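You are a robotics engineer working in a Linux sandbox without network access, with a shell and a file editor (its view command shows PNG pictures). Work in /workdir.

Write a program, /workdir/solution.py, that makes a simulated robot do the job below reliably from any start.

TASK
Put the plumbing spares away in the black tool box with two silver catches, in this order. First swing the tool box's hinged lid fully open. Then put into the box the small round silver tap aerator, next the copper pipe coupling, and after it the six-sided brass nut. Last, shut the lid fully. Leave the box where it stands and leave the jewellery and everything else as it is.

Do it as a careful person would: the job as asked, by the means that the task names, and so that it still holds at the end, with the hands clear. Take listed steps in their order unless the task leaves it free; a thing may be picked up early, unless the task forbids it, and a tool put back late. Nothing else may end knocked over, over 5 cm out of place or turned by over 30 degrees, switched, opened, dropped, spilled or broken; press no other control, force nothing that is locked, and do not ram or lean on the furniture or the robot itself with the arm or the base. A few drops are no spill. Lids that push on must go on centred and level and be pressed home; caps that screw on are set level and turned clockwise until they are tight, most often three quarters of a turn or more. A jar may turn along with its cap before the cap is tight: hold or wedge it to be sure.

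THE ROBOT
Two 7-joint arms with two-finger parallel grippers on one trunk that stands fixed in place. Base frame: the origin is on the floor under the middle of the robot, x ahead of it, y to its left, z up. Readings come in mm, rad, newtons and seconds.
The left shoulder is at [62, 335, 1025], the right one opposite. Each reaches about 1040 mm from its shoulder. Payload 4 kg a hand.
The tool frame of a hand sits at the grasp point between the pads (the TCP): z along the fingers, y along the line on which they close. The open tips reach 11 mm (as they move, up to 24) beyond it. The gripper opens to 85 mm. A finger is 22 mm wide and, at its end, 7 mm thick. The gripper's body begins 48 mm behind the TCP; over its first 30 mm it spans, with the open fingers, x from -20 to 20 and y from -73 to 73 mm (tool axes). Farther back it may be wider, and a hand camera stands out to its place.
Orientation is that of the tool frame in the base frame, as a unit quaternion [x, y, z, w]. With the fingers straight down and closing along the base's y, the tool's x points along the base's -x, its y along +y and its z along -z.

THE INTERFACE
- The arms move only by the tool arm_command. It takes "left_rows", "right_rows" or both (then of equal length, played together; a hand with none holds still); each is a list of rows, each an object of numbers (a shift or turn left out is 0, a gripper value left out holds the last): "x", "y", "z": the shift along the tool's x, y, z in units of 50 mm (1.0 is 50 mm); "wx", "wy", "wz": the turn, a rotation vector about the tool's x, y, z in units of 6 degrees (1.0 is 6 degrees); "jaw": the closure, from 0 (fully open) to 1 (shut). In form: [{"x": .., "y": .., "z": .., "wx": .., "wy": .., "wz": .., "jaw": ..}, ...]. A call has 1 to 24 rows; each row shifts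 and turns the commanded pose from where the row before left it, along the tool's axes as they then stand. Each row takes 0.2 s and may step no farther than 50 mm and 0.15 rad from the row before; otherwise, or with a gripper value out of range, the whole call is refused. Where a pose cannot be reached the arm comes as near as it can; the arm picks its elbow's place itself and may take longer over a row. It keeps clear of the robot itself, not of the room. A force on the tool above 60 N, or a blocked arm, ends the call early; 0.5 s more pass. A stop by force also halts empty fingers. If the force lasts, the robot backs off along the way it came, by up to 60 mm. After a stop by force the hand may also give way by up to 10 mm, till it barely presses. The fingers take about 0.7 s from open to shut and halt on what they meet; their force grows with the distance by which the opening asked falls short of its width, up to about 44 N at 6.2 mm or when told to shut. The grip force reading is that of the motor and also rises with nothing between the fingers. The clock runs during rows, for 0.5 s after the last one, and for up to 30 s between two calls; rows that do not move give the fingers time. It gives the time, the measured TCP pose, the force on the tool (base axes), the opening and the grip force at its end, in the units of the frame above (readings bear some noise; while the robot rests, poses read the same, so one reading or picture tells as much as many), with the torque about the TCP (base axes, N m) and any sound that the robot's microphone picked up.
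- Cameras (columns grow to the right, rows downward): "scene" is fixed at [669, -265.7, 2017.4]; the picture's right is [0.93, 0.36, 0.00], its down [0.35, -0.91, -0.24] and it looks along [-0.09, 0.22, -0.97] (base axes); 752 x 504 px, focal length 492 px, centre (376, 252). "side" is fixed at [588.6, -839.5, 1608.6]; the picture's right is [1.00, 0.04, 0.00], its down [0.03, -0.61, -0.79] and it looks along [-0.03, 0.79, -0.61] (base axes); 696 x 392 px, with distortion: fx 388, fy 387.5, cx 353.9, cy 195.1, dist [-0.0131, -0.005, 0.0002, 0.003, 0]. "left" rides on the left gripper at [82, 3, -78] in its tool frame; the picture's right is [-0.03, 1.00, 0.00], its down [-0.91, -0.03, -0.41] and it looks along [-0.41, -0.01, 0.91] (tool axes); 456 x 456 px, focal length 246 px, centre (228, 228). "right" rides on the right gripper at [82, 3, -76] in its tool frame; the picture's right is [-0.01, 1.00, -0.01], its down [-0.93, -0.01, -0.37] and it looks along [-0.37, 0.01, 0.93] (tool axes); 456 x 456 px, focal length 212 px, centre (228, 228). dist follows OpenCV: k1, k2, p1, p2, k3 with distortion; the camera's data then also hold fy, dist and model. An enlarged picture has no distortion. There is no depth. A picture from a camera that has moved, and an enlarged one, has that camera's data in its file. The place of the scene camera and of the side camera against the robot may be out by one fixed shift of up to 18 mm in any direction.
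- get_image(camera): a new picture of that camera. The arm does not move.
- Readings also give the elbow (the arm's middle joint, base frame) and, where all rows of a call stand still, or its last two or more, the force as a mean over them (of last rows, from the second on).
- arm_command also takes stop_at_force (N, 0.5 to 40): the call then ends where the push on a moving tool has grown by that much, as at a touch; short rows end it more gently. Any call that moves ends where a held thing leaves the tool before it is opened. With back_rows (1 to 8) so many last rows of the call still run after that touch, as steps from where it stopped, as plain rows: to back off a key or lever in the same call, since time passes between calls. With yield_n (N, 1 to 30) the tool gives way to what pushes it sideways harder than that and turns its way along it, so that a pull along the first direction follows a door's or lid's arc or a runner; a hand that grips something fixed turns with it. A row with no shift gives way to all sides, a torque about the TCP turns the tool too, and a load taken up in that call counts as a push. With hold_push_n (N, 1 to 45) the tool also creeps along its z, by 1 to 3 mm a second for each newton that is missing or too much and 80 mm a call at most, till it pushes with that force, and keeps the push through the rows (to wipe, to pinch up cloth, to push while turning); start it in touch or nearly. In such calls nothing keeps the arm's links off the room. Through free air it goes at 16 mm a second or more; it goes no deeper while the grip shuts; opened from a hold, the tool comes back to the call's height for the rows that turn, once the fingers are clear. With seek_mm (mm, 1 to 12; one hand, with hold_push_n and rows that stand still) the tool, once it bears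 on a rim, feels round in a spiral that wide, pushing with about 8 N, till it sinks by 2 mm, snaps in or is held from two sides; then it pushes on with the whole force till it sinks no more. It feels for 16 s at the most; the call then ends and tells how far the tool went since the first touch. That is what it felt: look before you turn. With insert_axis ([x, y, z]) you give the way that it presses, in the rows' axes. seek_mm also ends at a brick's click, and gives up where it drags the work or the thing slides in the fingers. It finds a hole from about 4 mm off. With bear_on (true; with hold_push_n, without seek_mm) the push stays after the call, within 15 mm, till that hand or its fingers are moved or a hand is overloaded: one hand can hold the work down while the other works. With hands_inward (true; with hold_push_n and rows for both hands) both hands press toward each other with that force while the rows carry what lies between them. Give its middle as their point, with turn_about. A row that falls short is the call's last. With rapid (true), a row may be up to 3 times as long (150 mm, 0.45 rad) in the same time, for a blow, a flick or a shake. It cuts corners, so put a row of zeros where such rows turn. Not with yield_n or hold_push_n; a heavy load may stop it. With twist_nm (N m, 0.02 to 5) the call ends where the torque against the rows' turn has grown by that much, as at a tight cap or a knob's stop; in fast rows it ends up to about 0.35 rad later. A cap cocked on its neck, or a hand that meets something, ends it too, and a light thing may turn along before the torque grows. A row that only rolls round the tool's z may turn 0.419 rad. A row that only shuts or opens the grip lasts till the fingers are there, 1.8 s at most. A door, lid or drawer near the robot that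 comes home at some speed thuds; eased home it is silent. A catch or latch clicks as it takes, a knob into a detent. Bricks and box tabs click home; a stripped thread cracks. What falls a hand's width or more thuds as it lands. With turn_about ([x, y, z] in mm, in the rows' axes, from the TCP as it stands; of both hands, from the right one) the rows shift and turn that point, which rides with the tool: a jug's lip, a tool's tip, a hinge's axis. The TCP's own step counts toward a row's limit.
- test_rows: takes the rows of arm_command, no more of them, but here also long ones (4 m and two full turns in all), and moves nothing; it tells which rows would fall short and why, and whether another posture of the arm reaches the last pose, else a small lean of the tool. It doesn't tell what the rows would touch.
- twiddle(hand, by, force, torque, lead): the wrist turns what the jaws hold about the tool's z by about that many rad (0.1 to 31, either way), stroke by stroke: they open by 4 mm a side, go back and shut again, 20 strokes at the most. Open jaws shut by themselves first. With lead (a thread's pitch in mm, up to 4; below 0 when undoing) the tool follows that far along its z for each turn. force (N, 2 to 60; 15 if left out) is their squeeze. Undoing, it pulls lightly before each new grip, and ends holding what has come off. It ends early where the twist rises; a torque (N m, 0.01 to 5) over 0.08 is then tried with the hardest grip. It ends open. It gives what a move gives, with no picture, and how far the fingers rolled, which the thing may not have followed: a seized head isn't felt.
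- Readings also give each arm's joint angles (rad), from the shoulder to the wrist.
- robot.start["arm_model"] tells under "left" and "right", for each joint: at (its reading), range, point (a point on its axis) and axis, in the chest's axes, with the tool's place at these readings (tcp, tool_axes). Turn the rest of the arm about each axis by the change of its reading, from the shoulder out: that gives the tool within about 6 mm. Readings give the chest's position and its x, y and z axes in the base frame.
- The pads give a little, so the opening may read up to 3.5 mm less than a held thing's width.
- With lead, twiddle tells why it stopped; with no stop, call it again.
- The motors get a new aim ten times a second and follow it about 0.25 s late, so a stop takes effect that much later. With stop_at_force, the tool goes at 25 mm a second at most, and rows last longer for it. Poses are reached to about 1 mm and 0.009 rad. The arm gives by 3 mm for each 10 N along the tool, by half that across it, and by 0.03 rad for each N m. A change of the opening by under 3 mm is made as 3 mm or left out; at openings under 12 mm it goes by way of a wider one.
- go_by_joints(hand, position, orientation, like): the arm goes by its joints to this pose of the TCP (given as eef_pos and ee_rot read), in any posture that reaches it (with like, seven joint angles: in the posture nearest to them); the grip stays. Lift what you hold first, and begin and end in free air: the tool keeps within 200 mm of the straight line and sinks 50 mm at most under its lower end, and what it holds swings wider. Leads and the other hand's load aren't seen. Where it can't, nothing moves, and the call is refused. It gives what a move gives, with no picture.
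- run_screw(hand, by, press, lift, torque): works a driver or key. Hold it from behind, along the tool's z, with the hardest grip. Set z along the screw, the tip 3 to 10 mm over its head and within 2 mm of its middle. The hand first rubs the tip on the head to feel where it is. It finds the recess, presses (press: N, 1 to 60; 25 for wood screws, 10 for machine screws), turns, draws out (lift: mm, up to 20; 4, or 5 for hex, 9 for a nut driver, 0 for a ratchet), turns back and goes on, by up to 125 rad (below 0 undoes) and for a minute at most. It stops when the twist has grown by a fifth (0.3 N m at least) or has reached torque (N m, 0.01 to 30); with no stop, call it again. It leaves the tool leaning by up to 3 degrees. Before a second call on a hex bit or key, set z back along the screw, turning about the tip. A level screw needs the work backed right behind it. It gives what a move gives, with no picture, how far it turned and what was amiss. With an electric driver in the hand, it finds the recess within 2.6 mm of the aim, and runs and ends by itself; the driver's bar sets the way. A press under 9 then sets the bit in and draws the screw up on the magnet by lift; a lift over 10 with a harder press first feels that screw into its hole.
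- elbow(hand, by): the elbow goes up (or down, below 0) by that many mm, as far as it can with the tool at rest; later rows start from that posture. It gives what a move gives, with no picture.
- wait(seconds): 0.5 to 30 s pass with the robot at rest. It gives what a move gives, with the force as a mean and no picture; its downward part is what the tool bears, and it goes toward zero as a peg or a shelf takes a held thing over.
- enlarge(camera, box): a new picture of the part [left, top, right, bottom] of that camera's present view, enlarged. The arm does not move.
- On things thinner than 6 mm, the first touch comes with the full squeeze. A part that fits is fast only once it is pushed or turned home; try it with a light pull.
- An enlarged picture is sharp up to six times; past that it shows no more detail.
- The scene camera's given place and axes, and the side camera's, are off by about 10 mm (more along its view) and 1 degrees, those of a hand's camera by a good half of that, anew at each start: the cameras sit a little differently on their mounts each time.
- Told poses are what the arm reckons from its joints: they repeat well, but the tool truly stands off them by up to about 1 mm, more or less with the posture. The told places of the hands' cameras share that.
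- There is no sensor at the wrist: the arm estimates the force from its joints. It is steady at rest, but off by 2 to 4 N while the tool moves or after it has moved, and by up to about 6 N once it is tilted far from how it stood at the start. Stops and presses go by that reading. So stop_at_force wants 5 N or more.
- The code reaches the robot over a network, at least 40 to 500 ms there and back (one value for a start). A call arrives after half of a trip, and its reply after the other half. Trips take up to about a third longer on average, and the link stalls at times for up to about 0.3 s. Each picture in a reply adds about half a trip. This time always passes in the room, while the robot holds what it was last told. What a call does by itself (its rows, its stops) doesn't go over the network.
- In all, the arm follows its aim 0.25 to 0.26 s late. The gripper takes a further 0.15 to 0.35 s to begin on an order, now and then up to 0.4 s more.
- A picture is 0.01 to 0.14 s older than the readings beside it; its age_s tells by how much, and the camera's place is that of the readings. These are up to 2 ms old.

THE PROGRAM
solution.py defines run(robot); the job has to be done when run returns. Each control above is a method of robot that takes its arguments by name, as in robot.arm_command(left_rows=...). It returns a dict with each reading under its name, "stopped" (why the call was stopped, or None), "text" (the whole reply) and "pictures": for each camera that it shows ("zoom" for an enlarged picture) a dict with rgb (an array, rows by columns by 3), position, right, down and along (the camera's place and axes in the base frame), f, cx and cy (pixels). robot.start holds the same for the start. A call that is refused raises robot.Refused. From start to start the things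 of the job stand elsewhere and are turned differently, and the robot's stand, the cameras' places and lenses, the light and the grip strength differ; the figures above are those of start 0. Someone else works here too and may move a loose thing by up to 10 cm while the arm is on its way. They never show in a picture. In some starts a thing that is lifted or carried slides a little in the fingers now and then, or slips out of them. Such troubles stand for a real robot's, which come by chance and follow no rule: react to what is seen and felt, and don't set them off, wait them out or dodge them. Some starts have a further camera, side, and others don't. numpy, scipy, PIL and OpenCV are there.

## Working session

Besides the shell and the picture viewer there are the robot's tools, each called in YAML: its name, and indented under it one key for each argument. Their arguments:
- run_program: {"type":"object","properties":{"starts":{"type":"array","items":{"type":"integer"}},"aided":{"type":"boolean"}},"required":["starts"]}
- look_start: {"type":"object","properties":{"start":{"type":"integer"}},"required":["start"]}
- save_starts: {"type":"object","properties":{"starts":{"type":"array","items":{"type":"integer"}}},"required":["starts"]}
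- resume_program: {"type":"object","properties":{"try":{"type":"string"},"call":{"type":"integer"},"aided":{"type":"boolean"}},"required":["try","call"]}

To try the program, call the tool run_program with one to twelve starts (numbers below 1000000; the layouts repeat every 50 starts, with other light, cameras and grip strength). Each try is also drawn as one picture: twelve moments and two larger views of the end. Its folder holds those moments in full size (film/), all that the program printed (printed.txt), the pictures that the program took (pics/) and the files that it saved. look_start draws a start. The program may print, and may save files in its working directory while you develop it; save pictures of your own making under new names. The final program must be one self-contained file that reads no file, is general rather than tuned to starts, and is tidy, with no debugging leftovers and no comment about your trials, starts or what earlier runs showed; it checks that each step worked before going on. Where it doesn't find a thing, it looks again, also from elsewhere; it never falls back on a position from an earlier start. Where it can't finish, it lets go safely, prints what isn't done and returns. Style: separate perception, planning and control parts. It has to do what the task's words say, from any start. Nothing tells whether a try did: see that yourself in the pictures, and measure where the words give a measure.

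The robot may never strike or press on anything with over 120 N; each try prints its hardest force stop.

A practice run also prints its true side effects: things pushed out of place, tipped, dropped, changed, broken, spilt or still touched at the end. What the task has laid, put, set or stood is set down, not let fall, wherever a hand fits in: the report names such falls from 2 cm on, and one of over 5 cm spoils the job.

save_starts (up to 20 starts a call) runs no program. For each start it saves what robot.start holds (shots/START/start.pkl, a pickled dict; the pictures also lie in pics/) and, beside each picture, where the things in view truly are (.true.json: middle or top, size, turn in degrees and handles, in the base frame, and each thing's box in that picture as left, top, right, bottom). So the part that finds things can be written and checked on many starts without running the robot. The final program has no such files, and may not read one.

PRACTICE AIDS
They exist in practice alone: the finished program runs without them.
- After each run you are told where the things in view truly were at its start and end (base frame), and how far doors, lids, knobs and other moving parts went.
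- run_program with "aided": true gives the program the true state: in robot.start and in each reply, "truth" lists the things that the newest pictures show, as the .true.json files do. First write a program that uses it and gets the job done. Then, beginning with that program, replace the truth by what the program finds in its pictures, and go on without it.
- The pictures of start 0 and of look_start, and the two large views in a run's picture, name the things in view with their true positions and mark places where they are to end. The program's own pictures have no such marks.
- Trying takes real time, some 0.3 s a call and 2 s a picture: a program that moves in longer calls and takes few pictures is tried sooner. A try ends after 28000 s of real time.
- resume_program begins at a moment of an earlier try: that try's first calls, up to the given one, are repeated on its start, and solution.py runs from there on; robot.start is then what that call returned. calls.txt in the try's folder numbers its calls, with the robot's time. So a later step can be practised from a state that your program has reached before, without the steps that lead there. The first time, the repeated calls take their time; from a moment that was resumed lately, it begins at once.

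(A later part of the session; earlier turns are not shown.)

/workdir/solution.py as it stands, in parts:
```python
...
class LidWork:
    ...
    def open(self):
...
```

View /workdir/runs/051_start48/film.png

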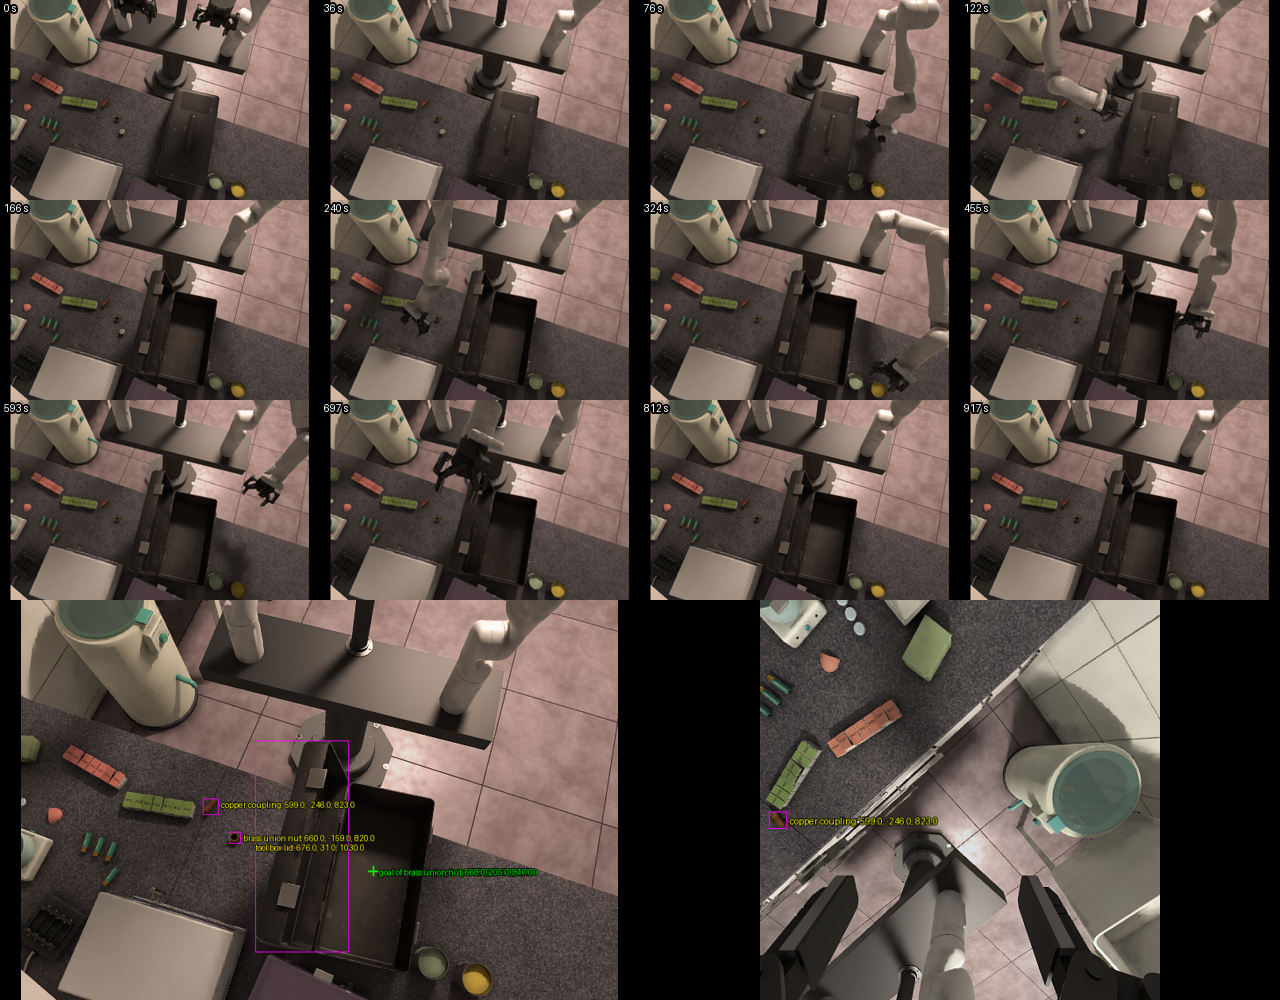

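View /workdir/dev/o.png

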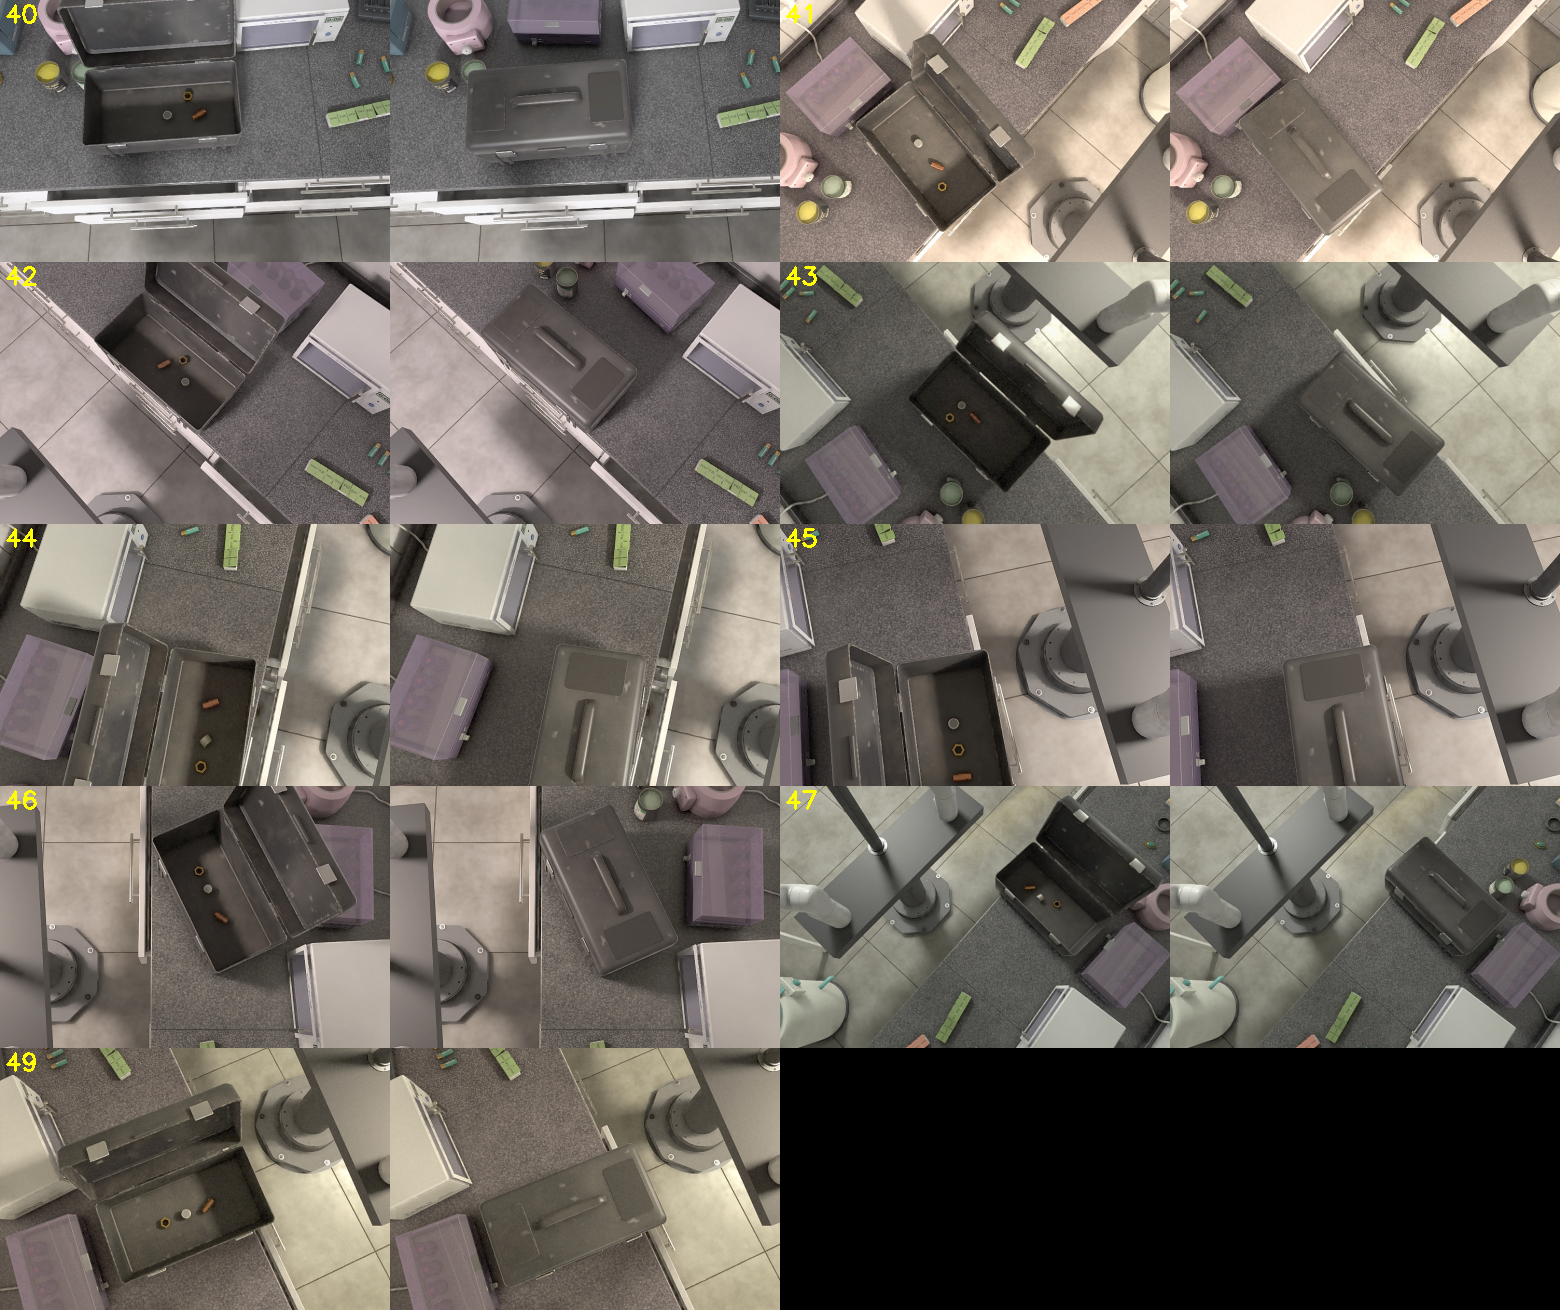

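```bash
cd /workdir && sed -n 1925,2236p solution.py
```

```text
    def _touch(self, hand):
        return hand.pose.world(self.blades[hand].tip.point)

    def _height(self, hand):
        return (self._touch(hand) - self.blades[hand].spot) @ UP

    def _span(self):
        return sum(self._touch(hand) @ blade.tip.normal for hand, blade in self.blades.items())

    def _go(self, off, up=0.0, twist=None, mm=3.0, **guard):
        goals = {}
        for hand, (tip, spot, rolls) in self.blades.items():
            roll = BLADE_ROLL * rolls[twist % len(rolls)] if rolls and twist is not None else 0.0
            goal = tip.at(spot, off, up + self.lift[hand], roll)
            goals[hand] = goal.turned(self.sag[hand], goal.world(tip.point))
        if not self.rig.move_together(goals, mm=mm, angle=0.05, settle=3, **guard):
            self.rig.move_together(goals, mm=mm, angle=0.05, settle=3, **guard)


class LidWork:
    """Opens and shuts the lid."""

    def __init__(self, rig, mover, looker, scene):
        self.rig, self.mover, self.looker, self.scene = rig, mover, looker, scene
        self.hands = list(rig.hands.values())

    def open(self):
        for grope in (0, 8, 8, 11):
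            if self.scene.lid == 0:
                self._unlatch(grope)
            if self.scene.lid > 0:
                self._swing(ToolBox.OPEN)
            self.looker.check_box()
            if self.scene.lid > ToolBox.OPEN - rad(5):
                return
        raise Trouble("the lid does not come fully open")

    def shut(self):
        self.looker.check_box()
        self.rig.clicked = False
        for _ in range(3):
            if self.scene.lid > ToolBox.AJAR:
                self._swing(0.0)
                self.looker.check_box()
            if self.scene.lid <= ToolBox.AJAR and self._press_home():
                return
        raise Trouble("the lid's catch does not take")

    def _rooms(self):
        return [self.scene.surroundings().giving(give) for give in CLUTTER_GIVES]

    def _take_places(self, choices, opening):
        """Brings each hand to the start of one of its strokes and returns what came with them, or None."""
        choices = {hand: list(itertools.islice(strokes, 4)) for hand, strokes in choices.items()}
        if not all(choices.values()):
            return None
        for hand in set(self.hands) - set(choices):
            self.mover.rest(hand)
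        self.rig.set_opening(opening, *choices)
        chosen = {hand: self.mover.begin(hand, strokes) for hand, strokes in choices.items()}
        chosen = {hand: chosen[hand] or self.mover.begin(hand, strokes) for hand, strokes in choices.items()}
        return chosen if all(chosen.values()) else None

    def _unlatch(self, grope):
        box = self.scene.box
        rooms = [room.plus(box.blocks(0)) for room in self._rooms()]
        ranges = [BLADE_DIPS + STEEP_DIPS[:count] for count in range(len(STEEP_DIPS) + 1)]
        for dips, room, station in itertools.product(ranges, rooms, seam_stations(box)):
            choices = {hand: list(itertools.islice(wedge_strokes(hand.chain, room, dips, *station[hand.side]), 4))
                       for hand in self.hands}
            can_twist = any(blade.rolls for strokes in choices.values() for _, blade in strokes[:1])
            blades = can_twist and self._take_places(choices, 0)
            if blades:
                self.rig.set_opening(BLADE_OPENING, *[hand for hand, blade in blades.items() if blade.rolls])
                if Pry(self.rig, blades).run(grope):
                    self.scene.lid = box.AJAR
                return
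        raise Trouble("the hands cannot get at the lid's seam")

    def _swing(self, finish):
        angles = np.linspace(self.scene.lid, finish, 8)
        swings = (self._swing_between_hands, self._swing_by_handle)
        if not any(swing(room, angles) for room in self._rooms() for swing in swings):
            raise Trouble("the hands cannot follow the lid")
        self.scene.lid = finish

    def _swing_between_hands(self, room, angles):
        """Swings the lid clamped by its ends. While shutting, this takes back what the box has slid from its place."""
        box, opening = self.scene.box, angles[-1] > angles[0]
        ends = {hand: np.sign(box.along @ LEFT) * (1 if hand.side == "left" else -1) for hand in self.hands}
        for home, out in itertools.product([box] if opening else [self.scene.home, box], (165, 140, 115, 186)):
            course = lid_course(box, home, angles)
            tips = self._take_places({h: clamp_strokes(h.chain, room, course, ends[h], out) for h in self.hands}, 0)
            if tips:
                break
        else:
            return False

        def poses(stand, angle, off):
            return {hand: tip.at(lid_spot(stand, angle, ends[hand], out), off) for hand, tip in tips.items()}

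        first = angles[0] + rad(2.5) * opening
        last = angles[-1] + (rad(1.5) if opening else -rad(1.0))
        self.rig.move_together(poses(box, angles[0] - rad(1.5) * opening, 6))
        self.rig.move_together(poses(box, first, -CLAMP_DEPTH), mm=3, settle=2)
        arc = [poses(*step, -CLAMP_DEPTH) for step in lid_course(box, home, eased(first, last))]
        self.rig.play({hand: [step[hand] for step in arc] for hand in tips}, settle=2)
        self.rig.withdraw({hand: tip.at(hand.pose.world(tip.point), 30) for hand, tip in tips.items()})
        return True

    def _swing_by_handle(self, room, angles):
        box = self.scene.box
        for hand in sorted(self.hands, key=lambda h: h.chain.shoulder @ box.front):
            chosen = self._take_places({hand: handle_strokes(hand.chain, room, box, angles)}, HANDLE_OPENING)
            if chosen:
                break
        else:
            return False
        grip = chosen[hand]
        last = angles[-1] - rad(3.0) * (angles[-1] < angles[0])
        self.rig.move(hand, box.lid(angles[0]).then(grip), mm=8, settle=1)
        self.rig.set_opening(0, hand)
        if abs(hand.opening - box.HANDLE_WIDTH) < 6:
            self.rig.play({hand: [box.lid(angle).then(grip) for angle in eased(angles[0], last)]}, settle=2)
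        self.rig.set_opening(HANDLE_OPENING, hand)
        self.rig.withdraw({hand: hand.aim.shifted(hand.aim.R @ grip.R.T @ UP * 45)})
        return True

    def _press_home(self):
        """Presses on the lid, harder till its catch has been heard to take; tells whether it has."""
        box = self.scene.box
        front = box.pose.world([box.FRONT, 0, 0])
        spots = [box.pose.world([out, along, box.LID_TOP]) for out in (175, 150) for along in range(-120, 121, 60)]
        hands = sorted(self.hands, key=lambda h: norm(h.chain.shoulder - front))
        for room, hand in itertools.product(self._rooms(), hands):
            chosen = self._take_places({hand: press_strokes(hand.chain, room.plus(box.blocks(box.AJAR)), spots)}, 0)
            if chosen:
                break
        else:
            raise Trouble("no hand can press on the lid")
        tip, spot = chosen[hand]
        self.rig.move(hand, tip.at(spot, 14), mm=10, settle=3)
        idle = hand.force
        for depth in range(2, 33, 5):
            self.rig.move(hand, tip.at(spot, -depth), mm=3, settle=3)
            if (hand.force - idle) @ UP > (12 if self.rig.clicked else PRESS_FORCE):
                break
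        self.rig.withdraw({hand: tip.at(spot, 45)})
        return self.rig.clicked


# ----------------------------------------------------------------------------
# Control: the spares
# ----------------------------------------------------------------------------


class SpareWork:
    """Picks the spares up and sets them down."""

    def __init__(self, rig, mover, looker, scene):
        self.rig, self.mover, self.looker, self.scene = rig, mover, looker, scene
        self.planner = FetchPlanner(scene, list(rig.hands.values()))

    def clear_the_lid(self):
        for spare in SPARES:
            for _ in range(6):
                in_the_way = spare in self.scene.spares and self.planner.is_in_the_lids_way(spare)
                if in_the_way and self._draw_out(spare):
                    continue
                fetch = in_the_way and self._approach_to_set_aside(spare)
                if not fetch or self._carry(spare, fetch):
                    break

    def put_away(self, spare):
        """Brings the spare into the box, by way of a better place on the worktop if the straight way is awkward."""
        scene, was_set_down = self.scene, False
        for _ in range(10):
            if spare not in scene.spares and not self.looker.search(spare):
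                raise Trouble(f"the {spare.name} is not in sight")
            if not scene.is_in_box(spare) and self._draw_out(spare):
                continue
            takes = self.planner.takes(spare, scene.lid)
            direct = self.planner.into_box(spare, takes)
            limit = math.inf if was_set_down else max(AWKWARD_COST, least_cost(takes) + 10)
            fetch = self._approach([f for f in direct if f.cost <= limit])
            if not fetch and scene.is_in_box(spare):
                return
            fetch = fetch or self._approach_to_set_aside(spare) or self._approach([f for f in direct if f.cost > limit])
            if not fetch:
                raise Trouble(f"no hand can get at the {spare.name}")
            was_set_down = self._carry(spare, fetch)
            if was_set_down and scene.is_in_box(spare):
                return
        raise Trouble(f"the {spare.name} cannot be brought into the box")

    def _approach(self, fetches):
        """Brings a hand to the start of the first fetch that it can reach, and returns that fetch."""
        def suits(fetch, q):
            return np.abs(q - fetch.posture).max() < 1.6 and fetch.stroke.works_from(fetch.hand.chain, q)

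        for afresh, fetch in itertools.product((False, True), fetches):
            self.mover.rest(self.rig.other(fetch.hand))
            if afresh:
                self.mover.rest(fetch.hand)
            self.rig.set_opening(fetch.grip.opening, fetch.hand)
            if self.mover.travel(fetch.hand, fetch.stroke.start, functools.partial(suits, fetch)):
                return fetch
        return None

    def _approach_to_set_aside(self, spare):
        return self._approach(self.planner.aside(spare, self.planner.takes(spare, self.scene.lid)))

    def _draw_out(self, spare):
        """Rakes the spare forward if a close look shows no room for the open hand; tells whether it did."""
        scene = self.scene
        if least_cost(self.planner.takes(spare, scene.lid)) <= AWKWARD_COST:
            return False
        self.looker.inspect(spare, scene.spares[spare].xy, 90)
        if least_cost(self.planner.takes(spare, scene.lid)) <= CRAMPED_COST:
            return False
        xy = scene.spares[spare].xy
        for hand in sorted(self.rig.hands.values(), key=lambda h: norm(h.chain.shoulder[:2] - xy)):
            strokes = list(itertools.islice(rake_strokes(hand.chain, scene, spare), 6))
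            if strokes:
                self.mover.rest(self.rig.other(hand))
                self.rig.set_opening(0, hand)
                chosen = self.mover.begin(hand, strokes)
                if chosen:
                    self.looker.search(spare, xy + self._rake(hand, *chosen)[:2], hand)
                    return True
        return False

    def _rake(self, hand, tip, hook):
        """Reaches over to the hook's place, comes down and draws back to where it began; returns how far it drew."""
        start, over, drawn = hand.aim, tip.at(hook, RAKE_LIFT), np.zeros(3)
        if self.rig.move(hand, over, mm=5, stop_at_force=10):
            self.rig.feel(hand, tip.at(hook, 5))
            self.rig.move(hand, hand.aim.shifted(start.p - over.p - UP), mm=4, stop_at_force=20)
            drawn = hand.pose.p - over.p
        self.rig.withdraw({hand: start})
        return drawn

    def _carry(self, spare, fetch):
        """Takes the spare, sets it down and sees where it lies afterwards; tells whether it was set down."""
        hand, expected = fetch.hand, self.scene.spares[spare]
        if not self.looker.confirm(spare, hand, expected.xy) or not self.scene.spares[spare].lies_like(expected):
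            return False
        grip = fetch.grip.moved_to(self.scene.spares.pop(spare).xy)
        try:
            if self._take(hand, grip):
                place = self._put(hand, grip, fetch.puts + [(Stroke([(grip.stand_off, None)], None, 0), grip.pose)])
                if not self.looker.confirm(spare, hand, place[:2]) and spare not in self.scene.spares:
                    self.scene.note(spare, expected._replace(xy=place[:2], floor=place[2] - grip.lift))
                return True
            self.planner.failed.append(grip)
            self.looker.search(spare, grip.centre[:2], hand)
        except Slip:
            self.rig.withdraw({hand: hand.pose.shifted(-hand.pose.R[:, 2] * 15)})
            self.looker.search(spare, hand.pose.p[:2], hand)
        return False

    def _take(self, hand, grip):
        """Goes in from the stand-off, grips and comes back; tells whether it holds something of the right width."""
        halfway = grip.pose.shifted(grip.out * STAND_OFF / 2)
        if self.rig.move(hand, halfway, grip.pose, mm=5, stop_at_force=10) or norm(hand.pose.p - grip.pose.p) < 4:
            self.rig.set_opening(0, hand)
            if EMPTY_OPENING < hand.opening < grip.width + 7:
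                hand.load = grip.load
            else:
                self.rig.set_opening(grip.opening, hand)
        self.rig.withdraw({hand: grip.stand_off}, mm=15)
        return hand.load is not None

    def _put(self, hand, grip, puts):
        """Sets the held spare down in the first way that is open; returns where its centre is."""
        pose = self.mover.begin(hand, puts, tries=len(puts))
        if pose is None:
            raise Trouble("a hand finds no way to set its spare down")
        above = hand.aim
        self.rig.withdraw({hand: pose.shifted((above.p - pose.p) * 20 / (above.p - pose.p)[2])}, mm=20)
        if not self.rig.feel(hand, pose):
            self.rig.feel(hand, pose.shifted(-UP * 10))
        place = hand.pose.world(grip.load[:3])
        self.rig.release(hand)
        self.rig.withdraw({hand: above}, mm=20)
        return place


# ----------------------------------------------------------------------------
# The job
# ----------------------------------------------------------------------------


def run(robot):
    rig, scene = Rig(robot), Scene()
    mover = Mover(rig, scene)
    looker = Looker(rig, mover, scene)
    lid, spares = LidWork(rig, mover, looker, scene), SpareWork(rig, mover, looker, scene)
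    steps = [("find the box and the spares", looker.survey),
             ("make room for the lid", spares.clear_the_lid),
             ("open the lid", lid.open),
             *[(f"put the {spare.name} into the box", functools.partial(spares.put_away, spare)) for spare in SPARES],
             ("shut the lid", lid.shut)]
    try:
        while steps:
            steps[0][1]()
            steps.pop(0)
        print("The spares are in the tool box and its lid is shut.")
    except (Trouble, robot.Refused) as trouble:
        print(f"Stopped: {trouble}. Not done: {'; '.join(name for name, _ in steps)}.")
        rig.let_go()
    mover.rest()
```

```bash
cd /workdir && for s in 40 41 42 43 44 45 46 47 49; do echo "== $s"; awk '{c=$4; m=(c=="arm_command")?"a":(c=="get_image")?"I":(c=="enlarge")?"Z":(c=="go_by_joints")?"J":(c=="wait")?"w":(c=="elbow")?"e":(c=="test_rows")?"t":"?"; printf "%s", m} END{print ""}' runs/051_start$s/calls.txt; ls runs/051_start$s/pics | grep png | sed 's/.png//' | tr '\n' ' ' | cut -c1-900; echo; done
```

```text
== 40
aaaaIeaIaIeaIaIaaeaIaIaIaIaaaeaaaaaaaaaaaaaaaaaaaaaaaaaaaeaaIZaaIaIaeaIaaaaaaaaaIaIaaaaaaaaaIaaeaIaaaaaaaaaIaaIZaaIaIaaaaaaaaaeaeaIZaaIaIaeaaaaaaa
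000_left 000_right 000_scene 000_side 007_scene 010_left 013_left 017_left 019_left 026_right 028_right 031_right 033_right 082_scene 083_zoom 086_left 088_left 093_left 105_left 108_left 119_left 125_right 137_right 140_scene 141_zoom 144_left 146_left 163_scene 164_zoom 167_left 169_left 

== 41
aaaaIeaIaIeaIaIaaeaIaIaIaIaaaeaaaaaaaeaaaaaaaaaaaaaeaaaaaaaaIZaaIaIaaeIaaaaaaaaaaIaaaIaaaeaaaaaaaIaeaaeIaaaaaIaaeaaIeaIaeaIaaaaaaaaaaIaaIZaaIaIaaaeaaaaaaaaaaaIZaIeaIaeaaaaaa
000_left 000_right 000_scene 000_side 007_scene 011_left 013_left 017_left 019_left 026_right 028_right 031_right 033_right 083_scene 084_zoom 087_left 090_left 095_left 108_left 113_left 127_left 135_left 141_left 148_right 152_right 157_right 169_right 172_scene 173_zoom 176_left 178_left 197_scene 198_zoom 200_left 203_left 

== 42
aaaaIeaIaIeaIaIaaeaIaIaIaIaaaeaaaaaaaeaaaaaaaaaaaaaeaaaaaaaaIZaaIaIaaIaaaaIaaIaIaaaaIaaaaaaaaaIaaIaaaaaaaaaaaIaaIaaaaaaaaaaaIaaIZaIaIaaaaaaaaaeaaaIZaaIaIaaaaaaa
000_left 000_right 000_scene 000_side 007_scene 011_left 013_left 017_left 020_left 027_right 029_right 032_right 034_right 083_scene 084_zoom 087_left 090_left 093_left 099_left 103_left 105_left 111_right 123_right 127_right 140_right 144_right 158_right 161_scene 162_zoom 164_left 166_left 182_scene 183_zoom 186_left 188_left 

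== 43
aaaaIeaIaIeaIaIaaeaIaIaIaIaaaaaaaaaaeaaaaaaaaaaaaaaaaaaeaaaIZaaIaIaaaaIaaaaaaaaaaIaIaaaaaaaaaIaaIaaaaaaaaaaaIaaIZaIaIaaaaaaaaaaaaaaIZaaIeaIaeaaaaaaa
000_left 000_right 000_scene 000_side 007_scene 010_left 013_left 016_left 019_left 026_right 028_right 031_right 033_right 081_scene 082_zoom 085_left 088_left 094_right 107_right 110_right 121_right 125_right 139_right 142_scene 143_zoom 145_left 147_left 165_scene 166_zoom 169_left 172_left 

== 44
aaaaIeaIaIeaIaIaaeaIaIaIeaIaaaeaaaaaaaeaaaaaaaaaaaaaaaaaaaaaIZaaIaIeaaaIaaaaaIaaIaIaaIaaaaaaaaaIaaIaaaaaaaaaaIaaIaaaaaaaaaIaaIZaIaIaaaaaaaaeaaaaIZaaIaIaaaaaaa
000_left 000_right 000_scene 000_side 007_scene 011_left 013_left 017_left 019_left 026_right 028_right 031_right 034_right 082_scene 083_zoom 086_left 089_left 095_right 102_right 106_right 108_right 112_right 123_right 127_right 139_right 143_right 154_right 158_scene 159_zoom 161_left 163_left 179_scene 180_zoom 183_left 185_left 

== 45
aaaaIeaIaIeaIaIaaeaIaIaIeaIaaaeaaaaaaaeaaaaaaaaaaaaaeaaaaaaaeaaIZaaIaIeaaaIaaaaaaaaaaIaaIaaaaaaaaaIaaIaaaaaaaaaaIaaIZaIaIaeaaaaaaaaaaaIZaaIaIaeaaaaaa
000_left 000_right 000_scene 000_side 007_scene 011_left 013_left 017_left 019_left 026_right 028_right 031_right 034_right 086_scene 087_zoom 090_left 092_left 099_right 112_right 115_right 127_right 130_right 143_right 147_scene 148_zoom 150_left 152_left 168_scene 169_zoom 172_left 174_left 

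== 46
aaaaIeaIaIeaIaIaaeaIaIaIeaIaaaeaaaaaaaeaaaaaaaaaaaaaaaaaaaaIZaaIaIaeaIaaaaaaaaaaIaaIaaaaaaaaaaIaaaIaaaaaaaaaaIaaIZaaIaIaeaaaaaaaaaeaaeaaaIZaaIaIaeaaaaaaa
000_left 000_right 000_scene 000_side 007_scene 011_left 013_left 017_left 019_left 026_right 028_right 031_right 034_right 081_scene 082_zoom 085_left 088_left 093_left 106_left 109_left 122_left 127_right 140_right 143_scene 144_zoom 147_left 149_left 172_scene 173_zoom 176_left 178_left 

== 47
aaaaIeaIaIeaIaIaeaIaIaIaIaaaeaaaaaaaeaaaaaaaaaaaaaaaaaaaaaeaIZaaIaIaaaIaaaaaIaaIaeIaIaIaaIaaaaaaaaaIaaIaIaaaaaaaaaaaIaaIaaaaaIaaIaIaaIaaaaaaaaaIaaIZaIaIaaaeaaaaaaaeaIZeaaIaIaeaaaaaaa
000_left 000_right 000_scene 000_side 007_scene 010_left 013_left 016_left 019_left 024_right 027_right 029_right 031_right 081_scene 082_zoom 085_left 088_left 093_right 100_right 103_right 106_right 109_right 111_right 114_right 126_right 129_right 132_right 145_right 149_right 156_right 159_right 161_right 164_right 176_right 179_scene 180_zoom 182_left 184_left 200_scene 201_zoom 205_left 207_left 

== 49
aaaaIeaIaIeaIaIaaeaIaIaIaIaaaaaaaaaaeaaaaaaaaaaaaaaaaaaaaaaIZaaIaIaaeaIaaaaIeaaIaIaaaaIaaaaaIaaIaIaaIaaaaaaaaaaIaaaIaaaaaIaaIaIaaIaaaaaaaaaaaIaaaaIaaaaaeaeaaaaaaaaaIaaaIZeaaIaIaaeaaaaaaaaaaaaIZaIaIaaaaaaa
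000_left 000_right 000_scene 000_side 007_scene 011_left 013_left 017_left 019_left 026_right 028_right 031_right 033_right 080_scene 081_zoom 084_left 086_left 092_right 098_right 103_right 105_right 111_left 118_left 122_left 124_left 128_left 140_left 145_right 152_right 155_right 157_right 161_right 174_right 180_right 200_right 205_scene 206_zoom 210_left 212_left 230_scene 231_zoom 233_left 235_left 
```

```bash
cd /workdir && cat > dev/slips.py <<'E'
import cv2,numpy as np
ev=[(41,'135_left','141_left'),(42,'093_left','099_left'),(44,'095_right','102_right'),(47,'093_right','100_right'),(47,'149_right','156_right'),(49,'092_right','098_right'),(49,'111_left','118_left'),(49,'145_right','152_right')]
t=[]
for s,a,b in ev:
    p=[]
    for n in (a,b):
        im=cv2.imread(f'runs/051_start{s}/pics/{n}.png')
        im=cv2.resize(np.clip((im/255.)**.7*255,0,255).astype(np.uint8),(400,400),interpolation=cv2.INTER_AREA)
        cv2.putText(im,f'{s} {n}',(5,22),0,.7,(0,255,255),2); p.append(im)
    t.append(np.hstack(p))
cv2.imwrite('dev/slips.png',np.vstack([np.hstack(t[i:i+2]) for i in range(0,8,2)]))
E
python dev/slips.py; grep -n "Slip" solution.py; sed -n '/^class Rig/,/^class Mover/p' solution.py | head -150
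```

```text
1558:class Slip(Trouble):
1610:                raise Slip("a spare slipped out of the fingers")
2181:        except Slip:
class Rig:
    """Plays poses on the two arms."""

    def __init__(self, robot):
        self.robot = robot
        self.hands = {side: Hand(side, robot.start) for side in SIDES}
        self.clicked = False

    def other(self, hand):
        return self.hands[SIDES[hand.side == "left"]]

    def take(self, reply):
        """Reads a reply; tells whether the call ran through as it was asked."""
        text = reply["text"]
        self.clicked |= "click" in text
        for hand in self.hands.values():
            hand.read(reply)
            if reply["stopped"] or f"{hand.side} hand out of reach" in text:
                hand.aim = hand.pose
        for hand in self.hands.values():
            if hand.load is not None and hand.opening < EMPTY_OPENING:
                hand.load = None
                raise Slip("a spare slipped out of the fingers")
        return not reply["stopped"] and "out of reach" not in text

    def play(self, paths, settle=0, **options):
        """Plays one row for each pose of each hand's path, and `settle` still rows after them."""
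        count = max(map(len, paths.values())) + settle
        for first in range(0, count, ROWS_PER_CALL):
            rows = {}
            for hand, poses in paths.items():
                steps = range(first, min(count, first + ROWS_PER_CALL))
                rows[f"{hand.side}_rows"] = [self._row(hand, poses[min(i, len(poses) - 1)]) for i in steps]
            if not self.take(self.robot.arm_command(**rows, **options)):
                return False
        return True

    def move(self, hand, *corners, mm=40.0, angle=0.13, **options):
        return self.play({hand: sample([hand.aim, *corners], mm, angle)}, **options)

    def move_together(self, goals, mm=10.0, angle=0.03, **options):
        count = max(len(sample([hand.aim, goal], mm, angle)) for hand, goal in goals.items())
        return self.play({hand: hand.aim.steps_to(goal, count) for hand, goal in goals.items()}, **options)

    def feel(self, hand, goal):
        """Moves gently toward the goal till the hand has been stopped twice at the same place; tells whether it was."""
        for _ in range(5):
            before = hand.pose.p
            if self.move(hand, goal, mm=2, stop_at_force=6):
                return False
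            if norm(hand.pose.p - before) < 1:
                break
        return True

    def withdraw(self, goals, mm=5.0):
        """Moves away from a contact, again if the call is cut short as the load comes off."""
        return any(self.move_together(goals, mm=mm, angle=0.06, settle=1) for _ in range(3))

    def set_opening(self, opening, *hands):
        rows = [{"jaw": float(np.clip(1 - opening / FULL_OPENING, 0, 1))}, {"x": 0.0}, {"x": 0.0}]
        if any(abs(hand.opening - opening) > 2 for hand in hands):
            self.take(self.robot.arm_command(**{f"{hand.side}_rows": rows for hand in hands}))

    def release(self, hand):
        hand.load = None
        self.set_opening(hand.opening + 14, hand)

    def let_go(self):
        """Lowers whatever a hand still holds till it rests, and leaves it there."""
        for hand in self.hands.values():
            if hand.load is not None:
                above, hand.load = hand.pose, None
                self.feel(hand, above.shifted(-UP * 500))
                self.release(hand)
                self.withdraw({hand: above}, mm=20)

    def raise_elbow(self, hand):
        self.take(self.robot.elbow(hand=hand.side, by=300))

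    def picture(self, camera, window=None):
        if window is None:
            return self.robot.get_image(camera=camera)["pictures"][camera]
        return self.robot.enlarge(camera=camera, box=window)["pictures"]["zoom"]

    @staticmethod
    def _row(hand, pose):
        shift = hand.aim.local(pose.p) / 50
        swing = turn_vector(hand.aim.R.T @ pose.R) / rad(6)
        hand.aim = pose
        return dict(zip(("x", "y", "z", "wx", "wy", "wz"), map(float, [*shift, *swing])))


# ----------------------------------------------------------------------------
# Control: travel
# ----------------------------------------------------------------------------


class Mover:
```

View /workdir/dev/slips.png

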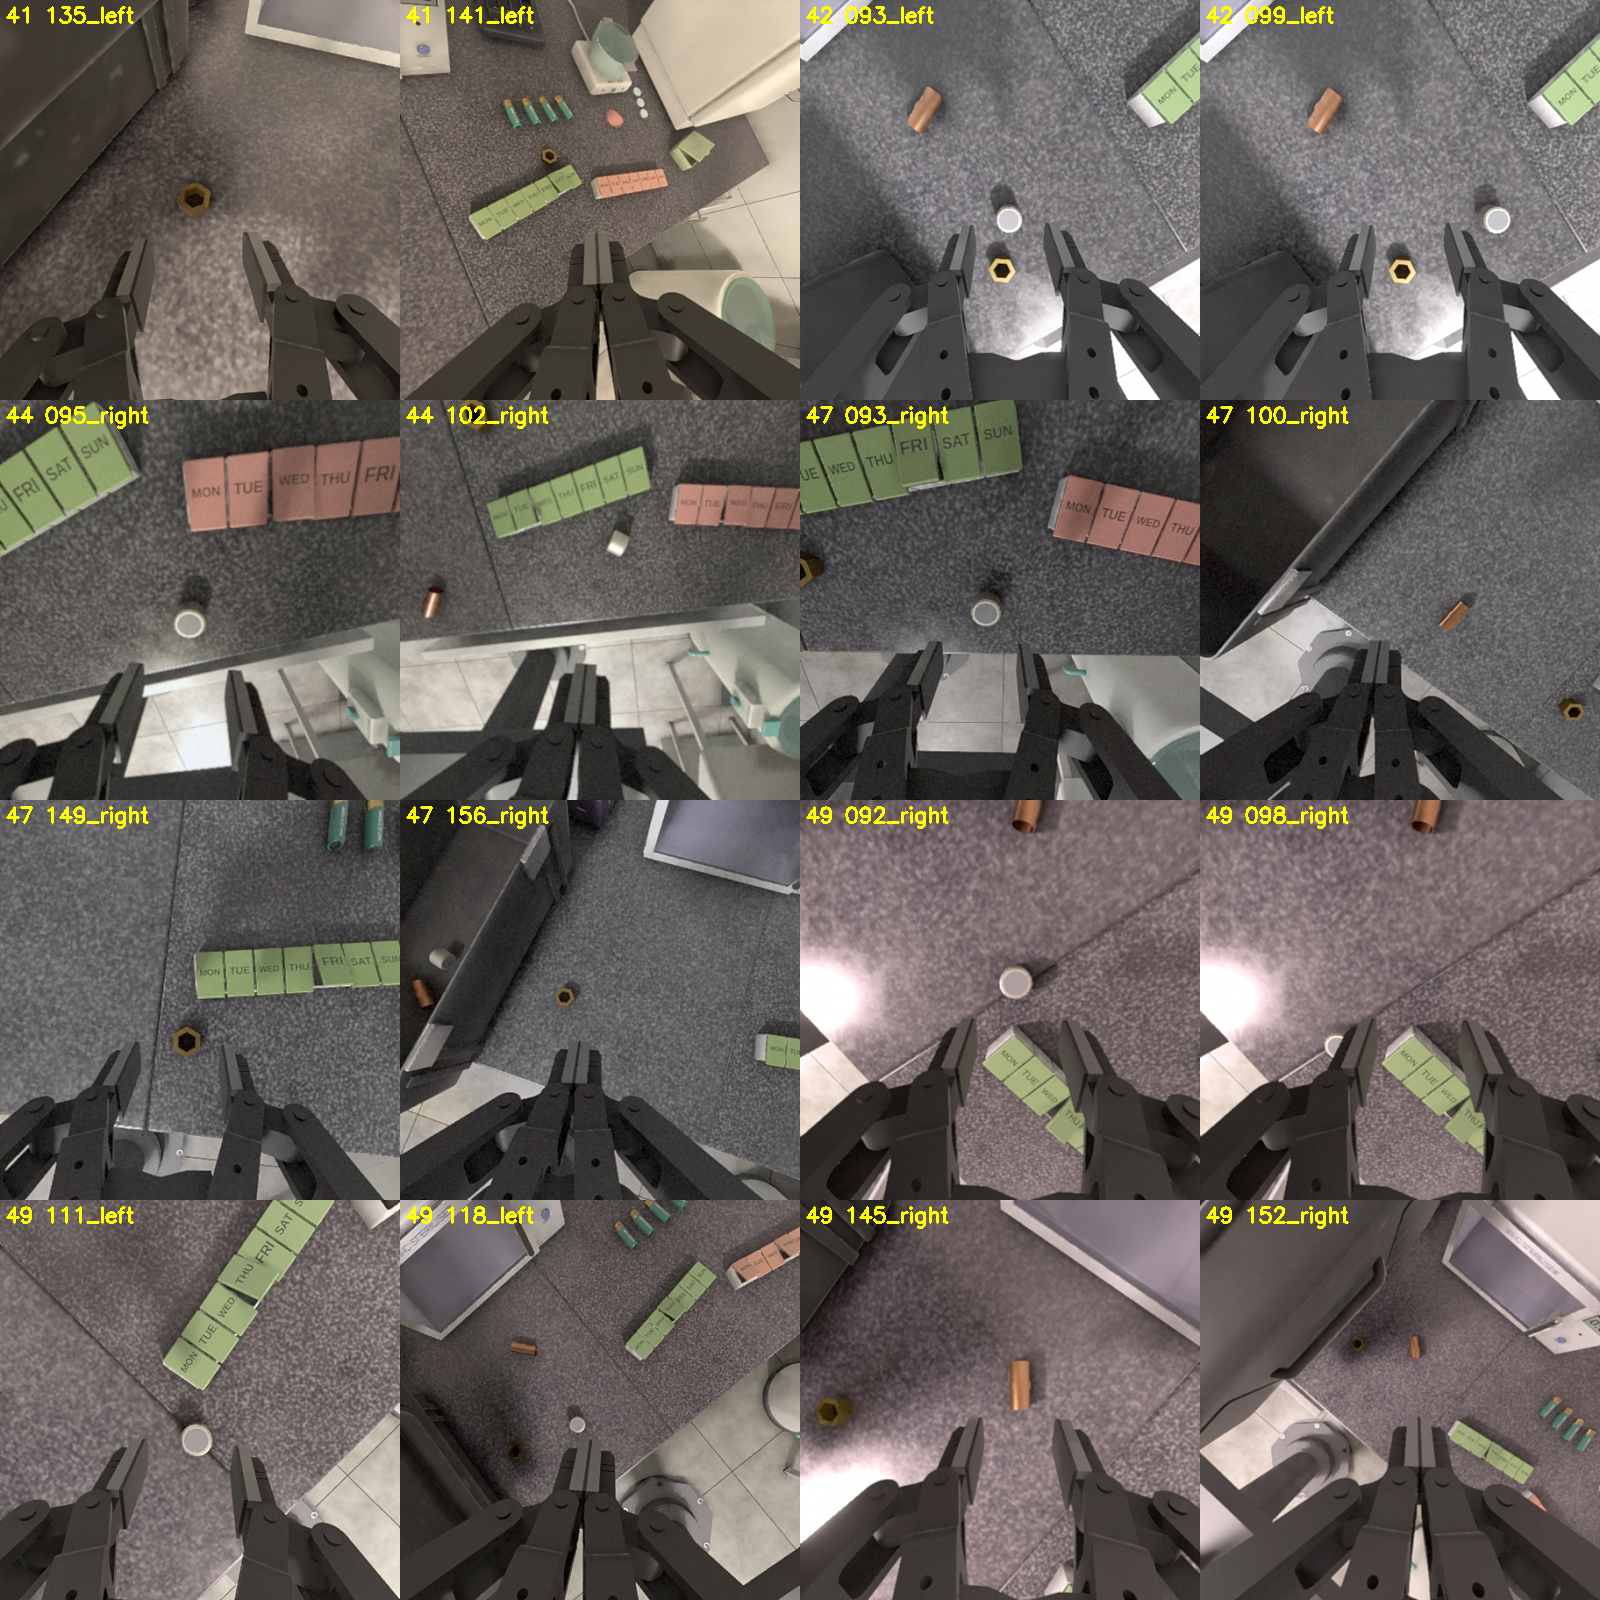

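```bash
cd /workdir && python - <<'E'
import cv2,numpy as np
ev=[(47,'109_right'),(47,'114_right'),(47,'126_right'),(48,None),(41,'113_left'),(41,'127_left'),(49,'180_right'),(49,'200_right')]
import glob,os
p48=sorted(glob.glob('runs/051_start48/pics/*.png'))
print([os.path.basename(p) for p in p48][12:24])
calls=[l.split() for l in open('runs/051_start48/calls.txt')]
k=sum(1 for c in calls if int(c[0])<=79 and c[3] in('get_image','enlarge'))
n0=sum(1 for p in p48 if os.path.basename(p).startswith('000'))
after=os.path.basename(p48[n0+k-1])[:-4]
t=[]
for s,n in ev:
    n=n or after
    im=cv2.imread(f'runs/051_start{s}/pics/{n}.png')
    im=cv2.resize(np.clip((im/255.)**.7*255,0,255).astype(np.uint8),(400,400),interpolation=cv2.INTER_AREA)
    cv2.putText(im,f'{s} {n}',(5,22),0,.7,(0,255,255),2); t.append(im)
cv2.imwrite('dev/slips2.png',np.vstack([np.hstack(t[:4]),np.hstack(t[4:])]))
E
cmp solution.py solution_v2.py && echo unchanged
```

```text
['033_right.png', '084_scene.png', '085_zoom.png', '088_left.png', '091_left.png', '097_left.png', '104_left.png', '110_right.png', '114_right.png', '117_right.png', '119_right.png', '123_right.png']
unchanged
```

View /workdir/dev/slips2.png

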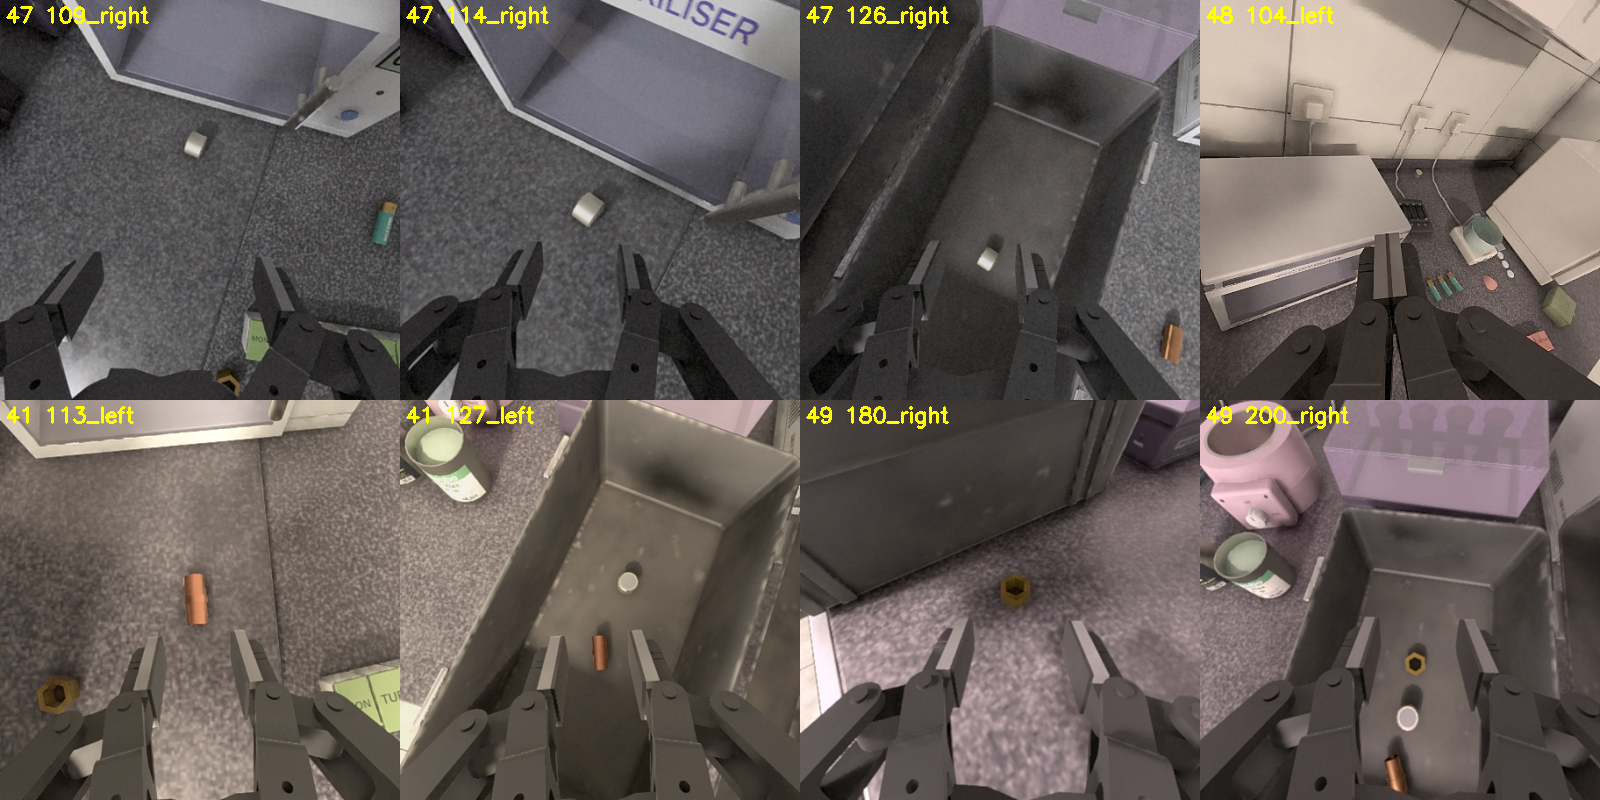

